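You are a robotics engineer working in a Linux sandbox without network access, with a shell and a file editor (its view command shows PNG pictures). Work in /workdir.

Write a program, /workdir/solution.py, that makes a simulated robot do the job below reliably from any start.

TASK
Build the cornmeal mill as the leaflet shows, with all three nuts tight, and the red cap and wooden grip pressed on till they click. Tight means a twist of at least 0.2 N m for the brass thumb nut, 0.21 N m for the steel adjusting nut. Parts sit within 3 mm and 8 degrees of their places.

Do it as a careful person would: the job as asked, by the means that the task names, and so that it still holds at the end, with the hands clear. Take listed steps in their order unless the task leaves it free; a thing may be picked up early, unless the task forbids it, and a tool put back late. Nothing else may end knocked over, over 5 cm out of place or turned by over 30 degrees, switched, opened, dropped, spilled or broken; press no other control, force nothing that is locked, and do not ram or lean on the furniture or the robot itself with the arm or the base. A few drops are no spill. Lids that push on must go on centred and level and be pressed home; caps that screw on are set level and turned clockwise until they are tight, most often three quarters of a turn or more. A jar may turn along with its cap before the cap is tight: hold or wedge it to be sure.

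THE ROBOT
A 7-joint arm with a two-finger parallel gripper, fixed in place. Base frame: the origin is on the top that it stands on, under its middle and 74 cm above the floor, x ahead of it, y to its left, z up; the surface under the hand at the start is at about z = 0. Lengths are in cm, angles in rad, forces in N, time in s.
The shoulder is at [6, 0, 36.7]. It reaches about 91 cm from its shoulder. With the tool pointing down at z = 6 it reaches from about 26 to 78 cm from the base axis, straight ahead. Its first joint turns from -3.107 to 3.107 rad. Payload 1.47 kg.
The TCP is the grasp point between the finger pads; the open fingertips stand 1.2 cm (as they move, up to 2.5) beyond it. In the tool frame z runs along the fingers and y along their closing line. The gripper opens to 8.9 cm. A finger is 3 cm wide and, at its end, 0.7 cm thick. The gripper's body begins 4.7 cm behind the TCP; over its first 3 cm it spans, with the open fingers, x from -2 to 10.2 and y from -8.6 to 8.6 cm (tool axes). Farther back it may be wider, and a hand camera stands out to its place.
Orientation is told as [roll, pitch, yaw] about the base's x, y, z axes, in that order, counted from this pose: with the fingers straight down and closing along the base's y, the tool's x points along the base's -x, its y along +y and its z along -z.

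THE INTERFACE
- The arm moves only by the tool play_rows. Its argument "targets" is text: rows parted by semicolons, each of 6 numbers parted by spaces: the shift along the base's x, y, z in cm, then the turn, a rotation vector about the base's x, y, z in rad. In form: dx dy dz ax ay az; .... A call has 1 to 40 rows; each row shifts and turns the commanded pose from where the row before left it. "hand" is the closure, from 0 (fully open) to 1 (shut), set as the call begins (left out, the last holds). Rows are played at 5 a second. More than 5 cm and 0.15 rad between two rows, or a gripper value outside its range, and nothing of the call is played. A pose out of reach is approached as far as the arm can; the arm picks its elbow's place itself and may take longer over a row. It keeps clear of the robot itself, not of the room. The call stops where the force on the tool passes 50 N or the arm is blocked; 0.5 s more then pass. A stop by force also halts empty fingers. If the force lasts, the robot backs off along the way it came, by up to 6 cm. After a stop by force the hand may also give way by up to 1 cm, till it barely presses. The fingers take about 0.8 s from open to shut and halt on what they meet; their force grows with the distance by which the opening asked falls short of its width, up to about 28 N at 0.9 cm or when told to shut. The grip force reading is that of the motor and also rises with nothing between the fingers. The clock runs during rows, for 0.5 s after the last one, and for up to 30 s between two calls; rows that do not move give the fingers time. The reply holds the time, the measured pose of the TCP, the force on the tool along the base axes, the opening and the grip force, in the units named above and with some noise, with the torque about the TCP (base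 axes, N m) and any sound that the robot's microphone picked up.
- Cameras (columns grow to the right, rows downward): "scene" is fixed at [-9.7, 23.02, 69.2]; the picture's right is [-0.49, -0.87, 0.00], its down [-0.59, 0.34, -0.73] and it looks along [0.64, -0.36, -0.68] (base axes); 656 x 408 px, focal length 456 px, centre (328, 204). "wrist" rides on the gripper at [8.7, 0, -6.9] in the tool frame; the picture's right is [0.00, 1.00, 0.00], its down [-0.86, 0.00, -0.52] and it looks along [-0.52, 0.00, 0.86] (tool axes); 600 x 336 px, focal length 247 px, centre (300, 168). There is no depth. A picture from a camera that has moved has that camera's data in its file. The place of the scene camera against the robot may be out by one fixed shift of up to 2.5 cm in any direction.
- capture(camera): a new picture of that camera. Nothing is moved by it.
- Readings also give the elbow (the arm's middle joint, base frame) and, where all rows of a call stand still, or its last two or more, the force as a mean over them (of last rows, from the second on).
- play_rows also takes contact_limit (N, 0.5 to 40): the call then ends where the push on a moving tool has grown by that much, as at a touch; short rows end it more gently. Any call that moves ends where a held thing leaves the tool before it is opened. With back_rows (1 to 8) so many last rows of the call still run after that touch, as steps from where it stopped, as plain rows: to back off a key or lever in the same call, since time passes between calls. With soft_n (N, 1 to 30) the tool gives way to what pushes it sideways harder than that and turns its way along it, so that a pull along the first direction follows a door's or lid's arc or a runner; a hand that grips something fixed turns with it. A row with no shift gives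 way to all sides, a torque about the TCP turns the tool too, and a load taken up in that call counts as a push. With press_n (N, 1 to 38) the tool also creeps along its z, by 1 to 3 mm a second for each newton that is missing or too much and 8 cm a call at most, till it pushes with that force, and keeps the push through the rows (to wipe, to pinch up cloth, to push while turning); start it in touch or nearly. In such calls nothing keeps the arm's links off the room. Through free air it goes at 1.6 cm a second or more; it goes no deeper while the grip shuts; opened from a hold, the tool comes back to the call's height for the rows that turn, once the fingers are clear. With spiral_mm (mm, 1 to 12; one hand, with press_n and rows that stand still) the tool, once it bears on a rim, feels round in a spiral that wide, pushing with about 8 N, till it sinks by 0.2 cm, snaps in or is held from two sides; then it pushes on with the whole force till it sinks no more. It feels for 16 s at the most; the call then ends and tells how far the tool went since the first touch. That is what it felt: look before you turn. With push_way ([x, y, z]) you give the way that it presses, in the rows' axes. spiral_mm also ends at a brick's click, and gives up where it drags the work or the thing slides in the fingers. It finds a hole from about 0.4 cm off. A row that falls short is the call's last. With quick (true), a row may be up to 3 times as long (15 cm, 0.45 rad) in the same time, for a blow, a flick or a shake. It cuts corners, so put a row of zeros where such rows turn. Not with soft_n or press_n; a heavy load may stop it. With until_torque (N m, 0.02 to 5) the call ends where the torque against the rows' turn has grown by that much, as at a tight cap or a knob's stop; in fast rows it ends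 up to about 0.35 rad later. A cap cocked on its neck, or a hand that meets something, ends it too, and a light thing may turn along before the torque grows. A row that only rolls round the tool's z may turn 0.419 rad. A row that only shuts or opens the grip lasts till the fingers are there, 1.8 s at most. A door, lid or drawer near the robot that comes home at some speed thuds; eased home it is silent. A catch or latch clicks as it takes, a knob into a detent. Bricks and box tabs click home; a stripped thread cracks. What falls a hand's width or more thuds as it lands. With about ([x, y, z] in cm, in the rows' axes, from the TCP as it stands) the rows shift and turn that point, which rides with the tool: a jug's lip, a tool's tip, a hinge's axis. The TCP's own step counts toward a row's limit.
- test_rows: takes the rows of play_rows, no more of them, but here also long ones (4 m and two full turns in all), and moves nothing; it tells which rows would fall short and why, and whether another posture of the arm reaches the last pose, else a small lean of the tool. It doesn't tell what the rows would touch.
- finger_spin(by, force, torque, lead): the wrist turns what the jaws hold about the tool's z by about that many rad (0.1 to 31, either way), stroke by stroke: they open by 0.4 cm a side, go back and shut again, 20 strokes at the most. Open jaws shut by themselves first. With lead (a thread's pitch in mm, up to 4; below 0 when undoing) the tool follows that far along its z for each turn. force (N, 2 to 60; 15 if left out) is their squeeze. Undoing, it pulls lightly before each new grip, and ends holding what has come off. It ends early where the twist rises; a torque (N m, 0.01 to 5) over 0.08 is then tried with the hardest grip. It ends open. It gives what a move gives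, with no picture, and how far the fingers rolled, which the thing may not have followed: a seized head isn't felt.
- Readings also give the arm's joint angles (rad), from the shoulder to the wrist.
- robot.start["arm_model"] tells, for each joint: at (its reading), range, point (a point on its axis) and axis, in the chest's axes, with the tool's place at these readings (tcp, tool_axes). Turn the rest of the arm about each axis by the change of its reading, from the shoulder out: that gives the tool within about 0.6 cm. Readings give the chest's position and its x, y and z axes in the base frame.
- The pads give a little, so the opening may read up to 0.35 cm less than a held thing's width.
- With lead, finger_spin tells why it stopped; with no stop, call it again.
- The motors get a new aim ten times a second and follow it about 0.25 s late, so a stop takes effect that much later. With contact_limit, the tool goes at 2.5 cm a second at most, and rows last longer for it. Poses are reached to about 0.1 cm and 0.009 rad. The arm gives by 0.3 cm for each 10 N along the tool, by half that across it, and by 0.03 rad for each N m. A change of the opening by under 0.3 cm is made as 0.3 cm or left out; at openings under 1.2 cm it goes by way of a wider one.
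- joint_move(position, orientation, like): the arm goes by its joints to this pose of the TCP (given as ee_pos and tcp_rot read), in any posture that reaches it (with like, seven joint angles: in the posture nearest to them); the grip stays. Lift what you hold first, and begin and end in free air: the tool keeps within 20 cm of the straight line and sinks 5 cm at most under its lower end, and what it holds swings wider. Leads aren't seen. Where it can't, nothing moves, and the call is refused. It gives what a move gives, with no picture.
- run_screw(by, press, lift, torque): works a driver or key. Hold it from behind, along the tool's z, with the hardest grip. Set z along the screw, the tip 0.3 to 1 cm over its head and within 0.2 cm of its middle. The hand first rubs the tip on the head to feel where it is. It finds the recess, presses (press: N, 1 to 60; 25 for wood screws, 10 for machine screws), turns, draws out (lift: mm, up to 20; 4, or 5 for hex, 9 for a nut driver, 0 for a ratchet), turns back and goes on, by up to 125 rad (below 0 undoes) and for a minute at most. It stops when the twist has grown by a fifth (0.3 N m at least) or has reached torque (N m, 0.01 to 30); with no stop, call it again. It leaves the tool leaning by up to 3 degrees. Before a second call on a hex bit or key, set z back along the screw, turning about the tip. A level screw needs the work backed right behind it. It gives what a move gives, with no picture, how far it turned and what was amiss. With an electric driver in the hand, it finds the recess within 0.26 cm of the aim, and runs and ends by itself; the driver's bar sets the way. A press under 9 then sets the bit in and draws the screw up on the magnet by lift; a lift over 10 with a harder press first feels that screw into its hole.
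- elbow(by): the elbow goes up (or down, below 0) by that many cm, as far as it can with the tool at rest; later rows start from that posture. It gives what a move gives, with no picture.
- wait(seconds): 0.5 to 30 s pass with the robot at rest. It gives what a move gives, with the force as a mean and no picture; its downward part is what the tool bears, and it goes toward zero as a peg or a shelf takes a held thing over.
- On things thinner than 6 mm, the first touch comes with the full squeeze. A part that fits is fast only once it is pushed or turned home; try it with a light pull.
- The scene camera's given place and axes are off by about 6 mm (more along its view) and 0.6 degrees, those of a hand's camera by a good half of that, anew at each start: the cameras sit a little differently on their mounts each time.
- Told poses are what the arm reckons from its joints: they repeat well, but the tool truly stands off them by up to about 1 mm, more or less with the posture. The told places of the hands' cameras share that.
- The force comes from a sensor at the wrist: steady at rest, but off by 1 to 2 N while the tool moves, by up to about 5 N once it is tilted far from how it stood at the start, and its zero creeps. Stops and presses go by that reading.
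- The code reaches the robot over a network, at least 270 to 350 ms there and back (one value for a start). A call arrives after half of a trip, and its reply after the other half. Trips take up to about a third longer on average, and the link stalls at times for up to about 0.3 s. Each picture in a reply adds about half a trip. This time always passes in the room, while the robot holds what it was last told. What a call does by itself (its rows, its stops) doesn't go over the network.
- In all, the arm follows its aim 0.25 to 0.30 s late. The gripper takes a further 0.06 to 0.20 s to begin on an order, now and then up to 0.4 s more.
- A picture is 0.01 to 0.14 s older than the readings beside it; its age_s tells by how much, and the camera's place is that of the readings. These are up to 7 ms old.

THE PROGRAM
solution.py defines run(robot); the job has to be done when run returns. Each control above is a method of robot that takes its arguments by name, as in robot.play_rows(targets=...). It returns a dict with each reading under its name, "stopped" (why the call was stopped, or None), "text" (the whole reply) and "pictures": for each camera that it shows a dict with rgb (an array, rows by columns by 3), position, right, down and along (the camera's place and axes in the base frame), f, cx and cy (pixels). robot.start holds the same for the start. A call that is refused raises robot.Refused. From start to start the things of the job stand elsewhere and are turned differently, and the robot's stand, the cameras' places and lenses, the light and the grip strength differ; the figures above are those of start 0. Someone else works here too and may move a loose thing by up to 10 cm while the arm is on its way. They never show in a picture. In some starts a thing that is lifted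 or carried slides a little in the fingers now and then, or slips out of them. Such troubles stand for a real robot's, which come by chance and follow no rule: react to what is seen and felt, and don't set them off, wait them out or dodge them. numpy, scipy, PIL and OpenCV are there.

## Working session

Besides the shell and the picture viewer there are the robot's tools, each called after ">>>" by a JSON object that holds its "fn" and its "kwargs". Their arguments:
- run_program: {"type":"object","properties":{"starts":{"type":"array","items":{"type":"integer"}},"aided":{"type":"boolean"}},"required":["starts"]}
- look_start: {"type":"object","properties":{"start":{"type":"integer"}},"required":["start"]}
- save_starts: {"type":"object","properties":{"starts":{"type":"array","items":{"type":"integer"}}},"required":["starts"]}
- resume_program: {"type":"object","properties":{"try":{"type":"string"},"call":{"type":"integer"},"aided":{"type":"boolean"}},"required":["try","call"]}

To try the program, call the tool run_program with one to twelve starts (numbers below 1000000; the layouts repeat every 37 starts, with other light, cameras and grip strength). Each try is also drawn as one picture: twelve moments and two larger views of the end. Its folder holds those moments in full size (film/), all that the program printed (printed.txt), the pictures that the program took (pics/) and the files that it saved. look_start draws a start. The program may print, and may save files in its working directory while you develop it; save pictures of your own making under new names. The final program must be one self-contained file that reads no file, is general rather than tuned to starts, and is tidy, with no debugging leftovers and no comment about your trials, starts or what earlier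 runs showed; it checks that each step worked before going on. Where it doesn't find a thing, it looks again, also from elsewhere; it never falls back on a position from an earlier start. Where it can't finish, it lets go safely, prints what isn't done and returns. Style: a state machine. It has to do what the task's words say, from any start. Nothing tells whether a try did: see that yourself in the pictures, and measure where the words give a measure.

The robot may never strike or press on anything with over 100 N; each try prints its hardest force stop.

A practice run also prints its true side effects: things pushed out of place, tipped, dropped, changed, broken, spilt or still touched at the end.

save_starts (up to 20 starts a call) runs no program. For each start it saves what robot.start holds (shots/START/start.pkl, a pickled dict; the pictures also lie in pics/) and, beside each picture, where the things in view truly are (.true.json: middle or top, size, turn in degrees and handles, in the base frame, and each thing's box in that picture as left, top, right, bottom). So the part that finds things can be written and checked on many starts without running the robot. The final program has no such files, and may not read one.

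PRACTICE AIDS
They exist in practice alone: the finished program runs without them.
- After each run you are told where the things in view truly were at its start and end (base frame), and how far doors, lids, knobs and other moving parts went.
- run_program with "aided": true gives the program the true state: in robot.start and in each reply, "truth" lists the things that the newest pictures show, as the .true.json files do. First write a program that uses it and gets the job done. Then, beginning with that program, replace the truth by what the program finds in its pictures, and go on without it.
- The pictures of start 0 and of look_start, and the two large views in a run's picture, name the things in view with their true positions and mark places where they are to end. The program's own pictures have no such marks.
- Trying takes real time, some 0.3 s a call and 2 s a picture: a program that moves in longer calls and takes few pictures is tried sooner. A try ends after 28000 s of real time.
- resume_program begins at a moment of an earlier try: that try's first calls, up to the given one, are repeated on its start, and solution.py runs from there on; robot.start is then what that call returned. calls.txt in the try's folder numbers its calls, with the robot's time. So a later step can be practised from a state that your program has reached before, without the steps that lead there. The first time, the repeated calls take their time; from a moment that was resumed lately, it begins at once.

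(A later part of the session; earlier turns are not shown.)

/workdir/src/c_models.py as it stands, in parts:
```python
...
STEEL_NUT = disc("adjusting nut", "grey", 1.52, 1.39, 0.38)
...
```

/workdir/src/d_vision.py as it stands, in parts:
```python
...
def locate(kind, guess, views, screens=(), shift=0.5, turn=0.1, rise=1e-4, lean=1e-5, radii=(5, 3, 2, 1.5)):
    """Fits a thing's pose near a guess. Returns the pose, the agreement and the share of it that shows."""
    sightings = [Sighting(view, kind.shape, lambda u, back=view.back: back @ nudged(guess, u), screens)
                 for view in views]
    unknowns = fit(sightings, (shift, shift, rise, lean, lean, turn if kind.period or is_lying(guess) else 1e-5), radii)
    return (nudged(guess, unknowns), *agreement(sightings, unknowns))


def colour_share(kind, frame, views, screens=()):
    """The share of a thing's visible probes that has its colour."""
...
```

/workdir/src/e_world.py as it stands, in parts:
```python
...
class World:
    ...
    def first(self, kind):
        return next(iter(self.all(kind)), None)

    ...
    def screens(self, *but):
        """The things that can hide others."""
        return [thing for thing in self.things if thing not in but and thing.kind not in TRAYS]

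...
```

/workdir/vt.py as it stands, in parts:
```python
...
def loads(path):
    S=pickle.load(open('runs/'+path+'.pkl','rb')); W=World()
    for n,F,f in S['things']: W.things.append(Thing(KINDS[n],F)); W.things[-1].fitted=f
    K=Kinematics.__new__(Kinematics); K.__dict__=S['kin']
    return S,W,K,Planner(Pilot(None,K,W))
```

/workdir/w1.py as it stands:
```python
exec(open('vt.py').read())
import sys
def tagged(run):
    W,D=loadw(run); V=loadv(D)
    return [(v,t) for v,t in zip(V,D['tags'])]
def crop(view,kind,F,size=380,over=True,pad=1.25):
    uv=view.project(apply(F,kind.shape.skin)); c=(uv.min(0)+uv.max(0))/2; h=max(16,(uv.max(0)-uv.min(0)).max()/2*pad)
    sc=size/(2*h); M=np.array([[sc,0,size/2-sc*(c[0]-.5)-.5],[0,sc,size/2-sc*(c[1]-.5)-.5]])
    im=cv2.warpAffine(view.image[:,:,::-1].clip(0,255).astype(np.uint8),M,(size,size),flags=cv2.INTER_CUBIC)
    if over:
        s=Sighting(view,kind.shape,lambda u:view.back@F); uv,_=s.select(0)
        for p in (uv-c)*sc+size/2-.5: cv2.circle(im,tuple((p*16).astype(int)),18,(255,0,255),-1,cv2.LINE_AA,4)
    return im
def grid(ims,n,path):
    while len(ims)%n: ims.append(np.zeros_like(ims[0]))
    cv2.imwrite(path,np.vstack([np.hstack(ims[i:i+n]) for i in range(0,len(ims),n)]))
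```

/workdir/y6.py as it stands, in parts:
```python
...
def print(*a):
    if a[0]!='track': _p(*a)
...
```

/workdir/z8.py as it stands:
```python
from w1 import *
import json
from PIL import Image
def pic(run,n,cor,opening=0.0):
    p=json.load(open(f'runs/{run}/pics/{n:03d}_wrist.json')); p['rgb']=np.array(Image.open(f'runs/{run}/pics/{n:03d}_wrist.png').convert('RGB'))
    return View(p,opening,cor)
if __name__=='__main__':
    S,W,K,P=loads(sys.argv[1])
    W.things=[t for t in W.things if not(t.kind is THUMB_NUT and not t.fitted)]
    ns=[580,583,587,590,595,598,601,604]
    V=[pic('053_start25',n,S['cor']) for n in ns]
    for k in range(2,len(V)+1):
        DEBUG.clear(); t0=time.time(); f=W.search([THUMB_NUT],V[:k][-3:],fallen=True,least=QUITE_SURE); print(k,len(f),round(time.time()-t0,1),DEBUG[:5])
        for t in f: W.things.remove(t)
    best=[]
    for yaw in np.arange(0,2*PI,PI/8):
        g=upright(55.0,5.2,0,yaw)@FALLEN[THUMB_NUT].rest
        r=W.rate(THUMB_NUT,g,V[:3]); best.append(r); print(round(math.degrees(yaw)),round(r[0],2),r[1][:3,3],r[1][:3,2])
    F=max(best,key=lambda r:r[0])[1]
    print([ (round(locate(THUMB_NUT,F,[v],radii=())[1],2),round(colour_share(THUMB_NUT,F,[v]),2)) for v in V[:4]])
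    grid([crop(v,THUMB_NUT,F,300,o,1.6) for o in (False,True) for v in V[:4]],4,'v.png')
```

```bash
cd /workdir; for r in 063_start5 063_start8; do grep -h -E "########|^inspect [0-9] 0.[4-9]|^[a-z_]+: " runs/$r/log.txt | cut -c1-130; grep -c ^inspect runs/$r/log.txt; done; grep -n -B8 -A3 "50 N\|force on" runs/063_start8/log.txt | cut -c1-220 | head -40
```

```text
######## TEST adjusting nut
######## DROPPED adjusting nut 0 [22.265 34.681  1.92 ]
inspect 3 0.46 90 [22.591 33.85   1.92 ] [0.23, 0, 0.46, 0]
approach: the arm was stopped on its way (row 1 (row 1: the arm would meet the robot's body; short by 0.9 cm and 0.0 rad))
approach: the arm was stopped on its way (row 3 (row 3: joint 7 at its end (1 is at the shoulder); short by 2.1 cm and 0.0 rad))
inspect 3 0.93 0 [30.18  35.998  1.095] [0.93, 0, 0.29, 0]
grasp: the fingers have missed the adjusting nut
######## RETAKEN adjusting nut 3 ('steel adjusting nut', array([0.03, 0.01, 0.05]), 0)
######## TEST bearing
######## DROPPED bearing 0 [24.692 37.985  1.48 ]
inspect 3 0.46 90 [63.535 27.762  1.08 ] [0.23, 0, 0.46, 0]
drag: the bearing was out of reach
inspect 3 0.47 90 [63.07 23.12  1.08] [0.15, 0, 0.47, 0]
drag: the bearing was out of reach
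inspect 3 0.51 90 [71.018 18.053  1.48 ] [0.11, 0, 0.51, 0]
drag: the bearing was out of reach
inspect 3 0.57 90 [66.34  18.527  1.48 ] [0, 0, 0.57, 0]
drag: the bearing was out of reach
inspect 3 0.6 90 [67.842 18.356  1.48 ] [0, 0, 0.6, 0]
drag: the bearing was out of reach
inspect 3 0.48 90 [79.2   16.691  1.48 ] [0, 0, 0.48, 0]
drag: the bearing was out of reach
inspect 3 0.57 90 [73.05 17.87  1.48] [0, 0, 0.57, 0]
drag: the bearing was out of reach
inspect 3 0.59 90 [83.616 16.224  1.48 ] [0, 0, 0.59, 0]
drag: the bearing was out of reach
inspect 3 0.6 90 [76.766 17.487  1.48 ] [0, 0, 0.6, 0]
drag: the bearing was out of reach
######## FAILED bearing 9 
######## TEST adjusting nut
######## DROPPED adjusting nut 0 [26.76  42.476  1.92 ]
inspect 3 0.49 90 [26.503 42.326  1.92 ] [0.24, 0, 0.49, 0]
inspect 3 0.94 0 [27.844 40.103  1.095] [0.94, 0, 0.54, 0]
approach: the adjusting nut is not where it was
inspect 3 0.94 0 [27.844 40.098  1.095] [0.94, 0, 0.55, 0]
approach: the adjusting nut is not where it was
inspect 3 0.94 0 [27.842 40.109  1.095] [0.94, 0, 0.55, 0]
approach: the adjusting nut is not where it was
inspect 3 0.94 0 [27.842 40.1    1.095] [0.94, 0, 0.55, 0]
approach: the adjusting nut is not where it was
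inspect 3 0.94 0 [27.855 40.087  1.095] [0.94, 0, 0.55, 0]
approach: the adjusting nut is not where it was
inspect 3 0.94 0 [27.835 40.104  1.095] [0.94, 0, 0.55, 0]
approach: the adjusting nut is not where it was
inspect 3 0.94 0 [27.845 40.092  1.095] [0.94, 0, 0.55, 0]
approach: the adjusting nut is not where it was
inspect 3 0.94 0 [27.839 40.093  1.095] [0.94, 0, 0.57, 0]
approach: the adjusting nut is not where it was
inspect 3 0.94 0 [27.85  40.099  1.095] [0.94, 0, 0.55, 0]
approach: the adjusting nut is not where it was
######## FAILED adjusting nut 9 
22
######## TEST adjusting nut
######## DROPPED adjusting nut 0 [74.444 22.502  1.92 ]
inspect 3 0.52 90 [74.375 23.476  1.92 ] [0.3, 0, 0.52, 0]
inspect 3 0.52 90 [74.622 17.303  1.92 ] [0.27, 0, 0.52, 0]
drag: the adjusting nut was out of reach
inspect 3 0.9 0 [76.695 18.525  1.095] [0.9, 0, 0.17, 0]
######## RETAKEN adjusting nut 1 ('steel adjusting nut', array([ 0.07,  0.01, -0.04]), 0)
######## TEST bearing
######## DROPPED bearing 0 [82.378 18.993  1.48 ]
inspect 3 0.6 90 [82.089 19.069  1.48 ] [0.44, 0, 0.6, 0]
inspect 3 0.57 90 [81.223 13.109  1.08 ] [0.02, 0, 0.57, 0]
drag: the bearing was out of reach
inspect 3 0.52 90 [83.791 13.104  1.08 ] [0.11, 0, 0.52, 0]
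drag: the bearing was out of reach
inspect 3 0.52 90 [76.945 13.097  1.08 ] [0.07, 0, 0.52, 0]
drag: the bearing was out of reach
inspect 3 0.49 90 [71.924 13.102  1.08 ] [0.06, 0, 0.49, 0]
approach: the bearing is not where it was
inspect 3 0.65 90 [74.058 19.065  1.48 ] [0.28, 0, 0.65, 0]
inspect 3 0.9 0 [24.271 33.054  0.825] [0.9, 0, 0.29, 0]
######## RETAKEN bearing 4 ('bronze bearing', array([0.03, 0.  , 0.03]), 0)
######## TEST adjusting nut
######## DROPPED adjusting nut 0 [22.251 18.283  1.92 ]
inspect 3 0.41 90 [22.49  19.092  1.92 ] [0.28, 0, 0.41, 0]
inspect 3 0.45 90 [22.489 19.096  1.92 ] [0.28, 0, 0.45, 0]
inspect 3 0.42 89 [22.552 19.11   2.051] [0.29, 0, 0.42, 0]
inspect 3 0.4 90 [22.464 19.091  1.92 ] [0.22, 0, 0.4, 0]
seek: the adjusting nut is not in sight
inspect 3 0.46 90 [22.511 19.111  1.92 ] [0.3, 0, 0.46, 0]
inspect 3 0.84 0 [32.364 31.026  1.095] [0.84, 0, 0.22, 0]
######## RETAKEN adjusting nut 3 ('steel adjusting nut', array([ 0.05, -0.06, -0.01]), 0)
22
83-  #72 t141.4 joint_move {like: [0.82, 0.56, -0.17, 1.45, -0.42, 1.31, -0.39]} -> [57.51, 28.62, 28.1] [0.371, -0.368, -2.011] F [-0.6, -0.6, 0.0] M [0.16, -0.01, -0.04] o 3.16 27.8 [0.805, 0.56, -0.152, 1.457, -0.429,
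84-  #73 t143.2 joint_move {like: [0.72, 0.66, -0.19, 1.3, -0.44, 1.2, -1.04]} -> [65.24, 27.03, 28.98] [0.218, -0.475, -1.423] F [-0.3, -0.3, 0.4] M [0.12, 0.03, -0.05] o 3.16 27.9 [0.707, 0.66, -0.164, 1.304, -0.45, 1.
85-  #74 t145.0 joint_move {like: [0.63, 0.77, -0.2, 1.15, -0.46, 1.1, -1.68]} -> [72.5, 24.44, 30.1] [0.002, -0.572, -0.784] F [0.0, -0.1, 0.2] M [0.09, 0.06, -0.07] o 3.16 27.8 [0.614, 0.763, -0.176, 1.15, -0.478, 1.10
86-  #75 t147.4 play_rows {targets: (8, [0.005, -0.003, -23.712, 0.0, 0.0, -0.0])} -> [72.61, 24.42, 6.58] [0.005, -0.574, -0.785] F [-0.2, 0.2, 0.8] M [0.08, 0.05, -0.06] o 3.16 28.4    || nut[74.0, 23.0, 5.1] y45 t90 z
87-  #76 t148.8 wait {seconds: 0.5} -> [72.46, 24.44, 6.38] [0.001, -0.572, -0.786] F [-0.3, -0.3, 0.5] M [0.14, 0.05, -0.04] o 3.16 27.5    || nut[73.9, 23.0, 4.9] y45 t90 z2.7
88-  #77 capture
89-track 0.55 0.56 [-0.003  0.    -0.019  0.    -0.009 -0.   ] 
90-  #78 t151.4 play_rows {targets: (6, [0.0, 0.0, -2.7, 0.0, 0.0, 0.0]), contact_limit: 5} -> [72.48, 24.39, 3.72] [0.001, -0.572, -0.786] F [-0.3, -0.1, 0.3] M [0.1, 0.04, -0.05] o 3.16 28.0    || nut[73.9, 23.0, 2.3] 
91:  #79 t153.9 play_rows {targets: (8, [0.0, 0.0, -0.6, 0.0, 0.0, 0.0]), contact_limit: 3.5} -> [72.55, 24.48, 3.44] [0.001, -0.572, -0.786] F [-0.4, -0.6, 1.8] M [0.12, 0.05, -0.05] o 3.16 28.2  stopped in row 8: the f
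92-  #80 t155.7 play_rows {targets: (4, [0.0, 0.0, 0.0, 0.0, 0.0, 0.0]), hand: 0.5056179775280898} -> [72.53, 24.42, 3.45] [0.001, -0.572, -0.786] F [-0.1, -0.4, 0.9] M [0.11, 0.03, -0.04] o 4.4 0.1    || nut[74.3, 23.3,
93-  #81 t157.4 play_rows {targets: (4, [-1.732, 1.828, 0.001, 0.0, 0.001, -0.003])} -> [70.74, 26.33, 3.44] [0.002, -0.574, -0.785] F [-0.2, -0.3, 1.1] M [0.1, 0.04, -0.05] o 4.4 0.0    
94-== choose adjusting nut
--
147-  #117 t224.5 play_rows {targets: (1, [0.006, -0.038, 2.994, -0.003, 0.001, -0.002])} -> [74.44, 23.32, 9.76] [0.0, 0.302, 2.35] F [0.0, -0.2, 1.1] M [0.11, 0.04, -0.01] o 3.16 28.8    || nut[74.5, 23.3, 8.1] y45 t90
148-  #118 t226.2 joint_move {like: [0.41, 1.0, -0.11, 1.3, -0.14, 0.61, 0.72]} -> [74.44, 21.31, 9.56] [0.005, 0.3, 2.894] F [0.0, 0.0, -0.2] M [0.01, 0.01, -0.02] o 3.16 27.7 [0.419, 1.0, -0.117, 1.295, -0.134, 0.611, 
149-  #119 t228.2 joint_move {like: [0.27, 0.93, -0.0, 1.44, -0.0, 0.47, 0.0]} -> [73.98, 19.03, 9.68] [0.0, 0.302, -2.87] F [0.0, 0.0, -1.0] M [0.0, -0.01, 0.01] o 3.16 27.9 [0.267, 0.925, 0.007, 1.445, -0.012, 0.469, 0
150-  #120 t230.1 play_rows {targets: (1, [0.0, 0.0, -2.896, 0.0, 0.0, 0.0])} -> [73.98, 19.02, 6.78] [0.002, 0.302, -2.87] F [-0.2, -0.1, -0.4] M [0.01, -0.03, 0.0] o 3.16 27.3    || nut[74.0, 19.0, 5.1] y106 t90 z2.8
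151-  #121 t231.5 wait {seconds: 0.5} -> [73.97, 19.02, 6.76] [0.002, 0.302, -2.87] F [0.0, 0.1, -0.4] M [0.0, -0.01, -0.01] o 3.16 27.9    
152-  #122 capture
153-track 0.51 0.51 [ 0.019 -0.    -0.031 -0.     0.001 -0.   ] 
154-  #123 t234.3 play_rows {targets: (6, [0.0, 0.0, -2.7, 0.0, 0.0, 0.0]), contact_limit: 5} -> [74.09, 19.03, 4.09] [0.002, 0.302, -2.87] F [0.1, -0.1, -0.5] M [0.02, 0.0, 0.01] o 3.16 28.2    || nut[74.1, 19.0, 2.4] y
155:  #124 t236.9 play_rows {targets: (8, [0.0, 0.0, -0.6, 0.0, 0.0, 0.0]), contact_limit: 3.5} -> [74.1, 19.04, 3.69] [0.002, 0.302, -2.87] F [0.2, 0.0, 0.9] M [0.02, 0.0, 0.01] o 3.16 27.8  stopped in row 8: the force 
156-  #125 t238.8 play_rows {targets: (4, [0.0, 0.0, 0.0, 0.0, 0.0, 0.0]), hand: 0.5056179775280898} -> [74.1, 19.03, 3.68] [0.002, 0.302, -2.87] F [-0.3, 0.0, 0.3] M [0.01, -0.06, 0.0] o 4.35 0.0    
157-  #126 t241.3 play_rows {targets: (4, [-0.633, -0.165, 2.387, -0.001, -0.002, -0.002])} -> [73.41, 18.9, 6.03] [0.002, 0.302, -2.87] F [-0.1, 0.1, -0.2] M [0.0, -0.05, -0.01] o 4.35 0.0    
158-== choose adjusting nut
--
183-saved 145 cpu 35
184-== drag adjusting nut
185-  #146 t280.5 play_rows {targets: (4, [0.0, 0.0, 0.0, 0.0, 0.0, 0.0]), hand: 1.0} -> [72.92, 20.19, 9.33] [-0.002, 0.496, 2.086] F [-0.3, -0.2, 1.1] M [0.1, 0.01, -0.04] o 0.0 22.9    
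186-  #147 t282.4 joint_move {like: [0.37, 0.95, -0.1, 1.24, -0.18, 0.83, 1.11]} -> [73.91, 17.88, 12.97] [0.002, 0.246, 2.468] F [-0.6, -0.4, 0.7] M [0.07, -0.07, -0.01] o 0.0 23.0 [0.375, 0.951, -0.099, 1.236, -0.171, 
187-  #148 t283.7 wait {seconds: 0.5} -> [73.93, 17.88, 12.97] [0.002, 0.248, 2.466] F [-0.4, -0.2, 0.6] M [0.04, -0.04, -0.02] o 0.0 23.4    
188-  #149 capture
189-confirm adjusting nut 0.4 [-0.034  0.038  0.   ] -0.076
190-  #150 t288.2 play_rows {targets: (15, [1.236, -0.99, -6.201, 0.0, 0.0, 0.0]), contact_limit: 4} -> [75.1, 16.8, 6.79] [0.002, 0.248, 2.466] F [-0.3, -0.2, 0.5] M [0.05, -0.04, -0.01] o 0.0 22.6    
191:  #151 t291.3 play_rows {targets: (13, [0.116, -0.093, -0.981, 0.0, 0.0, 0.0]), contact_limit: 3} -> [75.25, 16.72, 6.21] [0.004, 0.248, 2.466] F [-0.6, -0.3, 0.9] M [0.05, -0.09, -0.01] o 0.0 22.8  stopped in row 11
192-  #152 t295.3 play_rows {targets: (15, [1.5, 2.598, 0.0, 0.0, 0.0, 0.0]), press_n: 4, push_way: [0, 0, -1]} -> [76.72, 19.34, 5.96] [0.002, 0.248, 2.466] F [0.0, -0.3, 1.8] M [0.11, -0.05, -0.01] o 0.0 23.5    || nut
193-  #153 t296.4 play_rows {targets: (1, [0.0, 0.0, 0.4, 0.0, 0.0, 0.0])} -> [76.71, 19.3, 6.27] [0.004, 0.248, 2.466] F [-0.3, -0.2, 0.3] M [0.04, -0.04, -0.02] o 0.0 22.5    || nut[76.7, 18.4, 1.1] y23 t0 z0.4
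194-  #154 t298.0 play_rows {targets: (4, [-1.352, 1.083, 6.782, 0.0, 0.0, 0.0])} -> [75.34, 20.35, 13.18] [0.004, 0.248, 2.466] F [-0.4, -0.7, 0.3] M [0.11, -0.05, 0.0] o 0.0 22.4    
--
242-  #187 t363.5 joint_move {like: [0.58, 0.51, -0.07, 1.61, -0.21, 0.88, 1.0]} -> [62.39, 29.1, 25.59] [0.005, 0.248, 2.791] F [-0.4, 0.1, -0.5] M [0.02, -0.05, -0.03] o 3.13 28.4 [0.597, 0.511, -0.079, 1.607, -0.202, 
```

```bash
cd /workdir && grep -E "^confirm" runs/063_start5/log.txt | tail -12 | cut -c1-100; tail -32 runs/063_start5/log.txt | cut -c1-170 | grep -v "wait\|capture" | head -20; echo; grep -n "stopped" runs/063_start8/log.txt | grep -v "has grown\|grew" | cut -c1-330 | head
```

```text
confirm adjusting nut 0.9 [-0.02  -0.027  0.   ] 0.0
confirm adjusting nut 0.6 [0.083 0.025 0.   ] 0.048
confirm adjusting nut 0.53 [ 0.017 -0.031  0.   ] -0.01
confirm adjusting nut 0.15 [ 0.362  0.167 -0.   ] 0.0
confirm adjusting nut 0.21 [ 0.011 -0.05  -0.   ] 0.0
confirm adjusting nut 0.26 [ 0.005 -0.068  0.   ] 0.0
confirm adjusting nut 0.12 [ 0.378 -0.081 -0.   ] 0.0
confirm adjusting nut 0.22 [-0.003 -0.046  0.   ] -0.0
confirm adjusting nut 0.26 [ 0.02  -0.047  0.   ] 0.0
confirm adjusting nut 0.28 [-0.008 -0.053  0.   ] -0.0
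confirm adjusting nut 0.14 [ 0.385  0.171 -0.   ] 0.0
confirm adjusting nut 0.28 [-0.019 -0.053  0.   ] -0.0
  #833 t1634.2 joint_move {like: [0.62, 0.18, 0.1, 2.36, 0.75, 0.75, -2.15]} -> [33.05, 33.94, 17.4] [0.003, 0.497, -0.869] F [0.1, -0.7, -0.7] M [0.14, 0.04, -0.04] o 0.
  #836 t1640.6 joint_move {like: [1.07, 0.4, -0.0, 2.75, 0.0, -0.51, 0.0]} -> [26.12, 37.06, 9.28] [-0.002, 0.502, -2.072] F [-0.1, -0.7, -0.8] M [0.16, -0.06, 0.02] o 0.
  #839 t1643.7 play_rows {targets: (1, [0.045, -0.05, 2.972, 0.002, -0.002, -0.003])} -> [26.22, 36.98, 12.26] [0.0, 0.502, -2.072] F [0.1, -0.8, -1.1] M [0.19, -0.04, 0.
  #840 t1647.3 joint_move {like: [0.68, 0.32, 0.16, 2.3, 0.78, 0.67, -2.2]} -> [30.27, 37.81, 13.39] [0.004, 0.498, -0.764] F [0.0, -1.5, -1.4] M [0.28, 0.06, -0.08] o 0.
  #843 t1653.0 joint_move {like: [1.08, 0.33, -0.0, 2.3, -0.01, 0.65, 0.01]} -> [26.08, 36.7, 10.87] [0.005, -0.14, -2.075] F [0.2, -0.9, -0.7] M [0.13, 0.02, 0.0] o 0.0 
  #844 t1656.5 joint_move {like: [1.51, 0.35, -0.21, 2.3, -0.78, 0.64, 2.21]} -> [24.49, 40.97, 12.32] [-0.002, 0.501, 2.915] F [0.1, -1.5, -1.4] M [0.19, -0.1, 0.11] o 0
  #845 t1657.8 play_rows {targets: (2, [-0.0, -0.0, -3.0, 0.0, 0.0, 0.0])} -> [24.51, 40.95, 9.31] [0.0, 0.501, 2.915] F [0.2, -1.0, -1.0] M [0.13, -0.07, 0.07] o 0.0 22.
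inspect 3 0.94 0 [27.85  40.099  1.095] [0.94, 0, 0.55, 0]
== choose adjusting nut
saved 847 cpu 234
== approach adjusting nut
  #848 t1665.9 play_rows {targets: (4, [0.0, 0.0, 0.0, 0.0, 0.0, 0.0]), hand: 0.5056179775280898} -> [24.49, 40.94, 9.33] [0.0, 0.501, 2.915] F [0.2, -1.1, -1.1] M [0.15,
  #849 t1667.3 play_rows {targets: (2, [0.063, 0.048, 5.837, 0.001, -0.002, 0.002])} -> [24.58, 40.91, 15.14] [0.0, 0.499, 2.917] F [0.1, -0.9, -1.6] M [0.12, -0.11, 0.07
  #850 t1670.5 joint_move {like: [1.07, 0.25, 0.0, 2.29, 0.0, 0.6, 0.29]} -> [27.82, 40.11, 15.19] [0.002, -0.002, -2.354] F [0.2, -1.4, -1.5] M [0.22, 0.02, 0.0] o 4.32 
  #851 t1672.0 play_rows {targets: (3, [0.002, 0.003, -6.002, 0.0, 0.0, 0.0])} -> [27.83, 40.11, 9.21] [0.002, -0.002, -2.354] F [0.1, -1.2, -0.5] M [0.2, 0.0, 0.0] o 4.3
confirm adjusting nut 0.28 [-0.019 -0.053  0.   ] -0.0
approach: the adjusting nut is not where it was
== finish adjusting nut
######## FAILED adjusting nut 9 
  #854 t1675.6 play_rows {targets: (3, [0.0, 0.0, 6.0, 0.0, 0.0, 0.0])} -> [27.81, 40.04, 15.2] [0.002, -0.002, -2.354] F [0.2, -1.1, -0.7] M [0.17, 0.02, 0.0] o 4.32 0.0

91:  #79 t153.9 play_rows {targets: (8, [0.0, 0.0, -0.6, 0.0, 0.0, 0.0]), contact_limit: 3.5} -> [72.55, 24.48, 3.44] [0.001, -0.572, -0.786] F [-0.4, -0.6, 1.8] M [0.12, 0.05, -0.05] o 3.16 28.2  stopped in row 8: the force on the tool changed by as much as was asked; the commanded pose now lies on the row's line, as far along 
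155:  #124 t236.9 play_rows {targets: (8, [0.0, 0.0, -0.6, 0.0, 0.0, 0.0]), contact_limit: 3.5} -> [74.1, 19.04, 3.69] [0.002, 0.302, -2.87] F [0.2, 0.0, 0.9] M [0.02, 0.0, 0.01] o 3.16 27.8  stopped in row 8: the force on the tool changed by as much as was asked; the commanded pose now lies on the row's line, as far along as th
191:  #151 t291.3 play_rows {targets: (13, [0.116, -0.093, -0.981, 0.0, 0.0, 0.0]), contact_limit: 3} -> [75.25, 16.72, 6.21] [0.004, 0.248, 2.466] F [-0.6, -0.3, 0.9] M [0.05, -0.09, -0.01] o 0.0 22.8  stopped in row 11: the force on the tool changed by as much as was asked; the commanded pose now lies on the row's line, as far
250:  #194 t375.5 play_rows {targets: (8, [0.0, 0.0, -0.6, 0.0, 0.0, 0.0]), contact_limit: 3.5} -> [31.95, 31.44, 3.33] [0.002, 0.248, 2.098] F [-0.3, -0.7, 1.0] M [0.1, -0.01, -0.01] o 3.13 27.5  stopped in row 6: the force on the tool changed by as much as was asked; the commanded pose now lies on the row's line, as far along 
284:  #218 t413.5 play_rows {targets: (8, [0.0, 0.0, -0.6, 0.0, 0.0, 0.0]), contact_limit: 3.5} -> [32.16, 31.0, 3.14] [0.002, 0.0, -2.36] F [0.0, 0.1, 0.0] M [-0.01, -0.02, -0.01] o 3.21 28.2  stopped in row 6: the force on the tool changed by as much as was asked; the commanded pose now lies on the row's line, as far along as 
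325:  #250 t498.6 play_rows {targets: (8, [0.0, 0.0, -0.6, 0.0, 0.0, 0.0]), contact_limit: 3.5} -> [79.68, 19.03, 3.34] [0.004, -0.571, 0.0] F [-0.5, -0.1, 1.6] M [-0.03, -0.04, -0.02] o 2.13 27.7  stopped in row 4: the force on the tool changed by as much as was asked; the commanded pose now lies on the row's line, as far along
388:  #294 t574.5 play_rows {targets: (8, [0.0, 0.0, -0.6, 0.0, 0.0, 0.0]), contact_limit: 3.5} -> [73.5, 18.87, 3.56] [-0.002, 0.6, -2.871] F [-0.3, -0.6, 1.1] M [0.04, -0.01, 0.03] o 2.13 28.5  stopped in row 7: the force on the tool changed by as much as was asked; the commanded pose now lies on the row's line, as far along a
597:  #448 t871.0 play_rows {targets: (7, [0.0, 0.0, -2.7, 0.0, 0.0, 0.0]), contact_limit: 5} -> [23.46, 34.43, 3.34] [0.002, -0.473, -1.058] F [-0.7, -0.1, 2.0] M [0.12, 0.02, -0.03] o 2.13 28.0  stopped in row 7: the force on the tool changed by as much as was asked; the commanded pose now lies on the row's line, as far along 
652:  #488 t943.7 play_rows {targets: (8, [0.0, 0.0, -0.6, 0.0, 0.0, 0.0]), contact_limit: 3.5} -> [23.83, 33.28, 3.4] [0.004, 0.607, 2.878] F [-0.7, -0.7, 1.0] M [0.09, -0.01, 0.02] o 2.19 28.5  stopped in row 6: the force on the tool changed by as much as was asked; the commanded pose now lies on the row's line, as far along a
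690:  #517 t1004.9 play_rows {targets: (8, [0.0, 0.0, -0.6, 0.0, 0.0, 0.0]), contact_limit: 3.5} -> [22.22, 21.13, 3.29] [0.0, -0.672, -1.569] F [-0.5, -0.1, 1.8] M [0.18, 0.02, -0.05] o 3.13 28.0  stopped in row 4: the force on the tool changed by as much as was asked; the commanded pose now lies on the row's line, as far along
```

```bash
cd /workdir && grep -n "stopped" runs/063_start8/log.txt | grep -v "changed by as much" | cut -c1-360 | head -5; cat > z16.py <<'E'
from z8 import *
run='063_start5'; S,W,K,P=loads(run+'/st_847'); cor=S['cor']; k=STEEL_NUT
import os
ns=sorted(int(f[:-10]) for f in os.listdir(f'runs/{run}/pics') if f.endswith('_wrist.png'))[-2:]
V=[pic(run,ns[0],cor),pic(run,ns[1],cor,4.3)]; t=W.first(k); F=t.frame
print([(np.round(locate(k,F,[v],W.screens(t))[1:],2),round(colour_share(k,F,[v],W.screens(t)),2)) for v in V])
grid([crop(v,k,F,300,o,2.2) for v in V for o in (False,True)],4,'v.png')
E
python3 z16.py
```

```text
778:  #593 t1168.1 play_rows {targets: (5, [0.0, 0.001, -15.0, 0.0, 0.0, 0.0])} -> [50.36, 29.19, 22.41] [-0.007, 0.703, -1.164] F [1.8, -0.5, 0.6] M [0.05, 0.06, 0.13] o 0.0 0.2  stopped in row 4: the force on the tool passed its limit at 50 N (the readings are from after the stop); the commanded pose is now the measured one stops so far: 1, the hardest at 
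[(array([0.93, 1.  ]), 0.93), (array([0.55, 0.27]), 0.83)]
```

View /workdir/v.png

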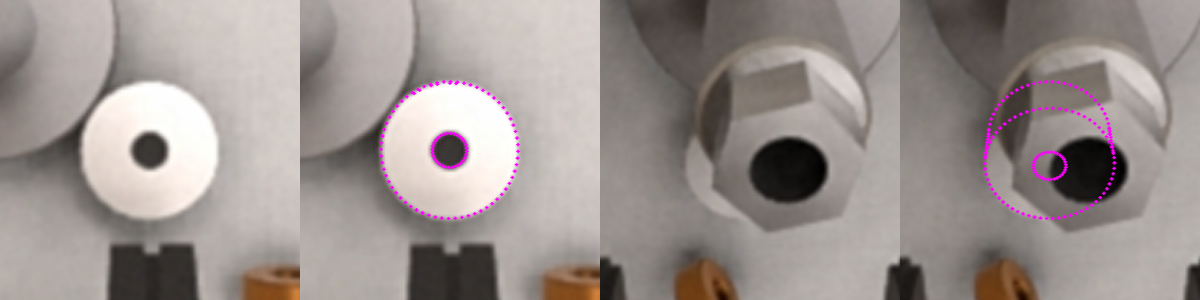

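```bash
cd /workdir && sed -n 768,784p runs/063_start8/log.txt | cut -c1-200; sed -n '/^class Pilot/,$p' src/f_arm.py
```

```text
  #583 t1149.7 joint_move {like: [0.19, 0.29, 0.11, 1.99, 0.57, 0.98, -1.98]} -> [52.14, 23.5, 23.91] [0.002, 0.503, -1.225] F [0.3, 0.1, -0.6] M [0.02, 0.05, 0.1] o 0.0 21.5 [0.148, 0.29, 0.15, 1.991
  #584 t1151.1 wait {seconds: 0.5} -> [52.16, 23.5, 23.93] [0.002, 0.501, -1.226] F [0.4, 0.0, -0.7] M [0.03, 0.06, 0.11] o 0.0 22.1    
  #585 capture
  #586 t1153.8 play_rows {targets: (1, [-0.02, 0.014, 2.759, 0.002, -0.003, -0.001])} -> [52.09, 23.5, 26.67] [0.003, 0.501, -1.227] F [0.5, -0.1, -1.0] M [0.09, 0.09, 0.12] o 0.0 21.7    
  #587 t1157.2 joint_move {like: [0.67, -0.03, 0.0, 2.85, 0.0, -0.58, -0.0]} -> [42.39, 29.03, 26.7] [-0.001, 0.897, -2.471] F [0.2, 0.2, -0.2] M [-0.01, -0.06, 0.05] o 0.0 21.9 [0.466, -0.033, 0.206,
  #588 t1159.1 play_rows {targets: (4, [0.001, 0.001, -9.001, 0.0, 0.0, 0.0])} -> [42.42, 29.01, 17.6] [0.0, 0.897, -2.471] F [-0.1, 0.3, -0.5] M [0.01, -0.12, 0.02] o 0.0 21.7    
  #589 t1160.4 wait {seconds: 0.5} -> [42.41, 29.0, 17.69] [0.0, 0.897, -2.471] F [0.1, -0.2, -0.1] M [0.02, -0.06, 0.08] o 0.0 21.9    
  #590 capture
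  #591 t1163.0 play_rows {targets: (5, [0.009, 0.01, 12.398, -0.0, 0.002, -0.002])} -> [42.43, 28.94, 30.06] [0.0, 0.897, -2.471] F [0.2, -0.1, -0.3] M [0.02, -0.07, 0.06] o 0.0 21.9    
  #592 t1166.4 joint_move {like: [0.22, 0.27, 0.11, 1.89, 0.74, 1.17, -2.01]} -> [50.49, 29.26, 30.06] [0.003, 0.7, -1.162] F [0.5, 0.3, -1.1] M [0.07, 0.08, 0.15] o 0.0 21.7 [0.195, 0.272, 0.136, 1.8
  #593 t1168.1 play_rows {targets: (5, [0.0, 0.001, -15.0, 0.0, 0.0, 0.0])} -> [50.36, 29.19, 22.41] [-0.007, 0.703, -1.164] F [1.8, -0.5, 0.6] M [0.05, 0.06, 0.13] o 0.0 0.2  stopped in row 4: the fo
  #594 t1170.1 play_rows {targets: (3, [0.0, 0.0, 3.0, 0.0, 0.0, 0.0]), contact_limit: 8} -> [50.39, 29.19, 25.37] [-0.007, 0.702, -1.164] F [0.7, 0.6, -1.2] M [0.03, 0.11, 0.17] o 0.0 0.1   stops so 
  #595 t1171.4 joint_move {like: [0.08, 0.4, 0.17, 1.89, 0.89, 1.22, -2.22]} -> [51.02, 28.02, 25.96] [0.003, 0.899, -1.164] F [0.7, 0.5, -1.0] M [0.06, 0.09, 0.2] o 0.0 0.0 [0.086, 0.403, 0.164, 1.89
  #596 t1173.3 play_rows {targets: (5, [-0.0, -0.0, -12.0, 0.0, 0.0, 0.0])} -> [50.95, 27.91, 13.92] [0.002, 0.901, -1.164] F [0.9, -2.2, -0.6] M [0.08, 0.11, 0.24] o 0.0 0.6   stops so far: 1, the ha
  #597 t1174.7 wait {seconds: 0.5} -> [50.95, 27.91, 13.93] [0.002, 0.899, -1.164] F [1.2, -2.3, -0.8] M [0.11, 0.13, 0.25] o 0.0 0.2   stops so far: 1, the hardest at 50 N 
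  #598 capture
  #599 t1177.6 play_rows {targets: (6, [-0.036, -0.062, 15.014, -0.0, -0.003, 0.004])} -> [50.9, 27.92, 28.9] [0.002, 0.897, -1.166] F [0.5, 0.9, -1.6] M [0.08, 0.09, 0.21] o 0.0 0.1   stops so far: 1
class Pilot:
    """Keeps the arm clear of things. `load` is the held thing's shape with its pose in the tool's frame."""

    def __init__(self, arm, kinematics, world):
        self.arm, self.kinematics, self.world = arm, kinematics, world

    def obstacles(self, but=()):
        found = [(thing.kind.shape, thing.frame) for thing in self.world.things if thing not in but]
        return found + [(STAND, np.eye(4))] + [(WALL, thing.frame) for thing in self.world.all(LEAFLET)]

    @staticmethod
    def room(bodies, obstacles, cap=3.0, table=True):
        """The least gap, up to `cap`, between the bodies and the obstacles or the table."""
        for shape, frame in bodies:
            if table:
                cap = min(cap, float((shape.skin @ frame[2, :3]).min() + frame[2, 3]))
            for other, other_frame in obstacles:
                cap = gap(shape, frame, other, other_frame, cap)
                if cap < 0:
                    return cap
        return cap

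    def arm_room(self, joints, obstacles, cap=3.0):
        balls = self.kinematics.links(joints)[1]
        return min(shape.distance(apply(inv(frame), balls), cap + 5) for shape, frame in obstacles
                   if shape is not STAND) - 5 if len(obstacles) > 1 else cap

    def room_at(self, joints, opening, load, obstacles, cap=3.0, tool=None):
        tool = self.kinematics.forward(joints)[0] if tool is None else tool
        bodies = [(pads(opening), tool), (hand(opening), tool)] + ([(load[0], tool @ load[1])] if load else [])
        return min(self.room(bodies, obstacles, cap), self.arm_room(joints, obstacles, cap))

    def waypoints(self, first, second, level):
        """Postures from one posture to another, by the joints; with `level`, such that what is held stays upright."""
        kinematics, change = self.kinematics, second - first
        legs = math.ceil(max(abs(change[0]) / 1.2, np.abs(change).max() / (0.7 if level else 3.2), 0.1))
        postures = [first + change * leg / legs for leg in range(legs + 1)]
        ends = [kinematics.forward(joints)[0] for joints in (first, second)]
        for leg in range(1, legs if level else 1):
            tool = kinematics.forward(postures[leg])[0]
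            turn = tool[:3, :3] @ ends[0][:3, :3].T
            axes = rot((0, 0, math.atan2(turn[1, 0] - turn[0, 1], turn[0, 0] + turn[1, 1]))) @ ends[0][:3, :3]
            place = (*tool[:2, 3], max(tool[2, 3], min(end[2, 3] for end in ends)))
            better = kinematics.solve(pose(place, axes), postures[leg])
            if better is not None and np.abs(better - postures[leg]).max() < 0.9:
                postures[leg] = better
        return postures

    def route(self, start, goal, opening, load=None, but=()):
        """Postures that lead clear of all things from over one posture to over another, as low as can be; or None."""
        obstacles, forward = self.obstacles(but), self.kinematics.forward
        ends = [self.room_at(joints, opening, load, obstacles) for joints in (start, goal)]

        def clear(first, second, margin, straight=False):
            tool, shift = forward(first)[0], forward(second)[0][:3, 3] - forward(first)[0][:3, 3]
            count = int(max(norm(shift) / 1.5, np.abs(second - first).max() / 0.07)) + 2
            return all(self.room_at(first + share * (second - first), opening, load, obstacles, margin + 0.1,
                                    shifted(tool, share * shift) if straight else None) > margin
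                       for share in np.arange(1, count + 1) * 0.618 % 1)

        def climb(joints, height):
            """Postures that lead up to a height: straight up, and then inward where the arm's reach ends."""
            tool = forward(joints)[0]
            rise, inward = height - tool[2, 3], -rot((0, 0, bearing(tool[:3, 3])))[:, 0]
            if rise < 1:
                return [joints]
            for way in (0, 4, 8, 12, -4, -8):
                for seed in (joints, None):
                    top = self.kinematics.solve(shifted(tool, rise * UP + way * inward), seed)
                    if top is not None:
                        below = (self.kinematics.solve(shifted(tool, up * UP), joints) for up in np.arange(rise, 0, -3))
                        return [next((each for each in below if each is not None), joints), top] if way else [top]
            return None

        lowest = min(forward(joints)[0][2, 3] for joints in (start, goal))
        for height in lowest + np.arange(0, 40, 3.0):
            up, down = climb(start, height), climb(goal, height)
            if up is None or down is None:
                continue
            postures = up + self.waypoints(up[-1], down[-1], load is not None)[1:-1] + down[::-1]
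            if (all(clear(*leg, 2.0) for leg in zip(postures, postures[1:]))
                    and (up[0] is start or clear(start, up[0], min(0.6, ends[0] - 0.2), True))
                    and (down[0] is goal or clear(down[0], goal, min(0.6, ends[1] - 0.2), True))):
                return postures
        return None

    def travel(self, target, load=None, but=(), joints=None):
        """Takes the tool to a pose: straight up, across by the joints and straight down."""
        arm, forward = self.arm, self.kinematics.forward
        goal = self.kinematics.solve(target) if joints is None else joints
        for _ in range(3):
            start = arm.joints
            postures = None if goal is None else self.route(start, goal, round(arm.opening, 1), load, but)
            if postures is None:
                raise Setback("there is no clear way")
            stopped = postures[0] is not start and arm.line(forward(postures[0])[0], 3.0)
            if stopped or np.abs(arm.joints - postures[0]).max() < 0.3:
                break
        for posture in postures[1:]:
            stopped = stopped or arm.swing(posture)
        stopped = stopped or (postures[-1] is not goal and arm.line(target, 3.0))
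        if stopped:
            raise Setback(f"the arm was stopped on its way ({stopped})")

    def viewpoint(self, point, distance, twist=0.0, tilt=0.5, roll=0.0, aside=0.0, above=0.0):
        """A pose, with its posture, from which the camera looks at a point; or None if it is not free."""
        axes = hand_axes(bearing(point) + PI + twist, tilt, roll)
        mount = axes @ CAMERA_MOUNT[:3]
        target = pose(point - mount @ [aside, -above, distance, 1], axes)
        joints = self.kinematics.solve(target, wrist=HANDY_WRIST)
        if joints is None or self.room_at(joints, WIDEST, None, self.obstacles()) < 2.5:
            return None
        return target, joints
```

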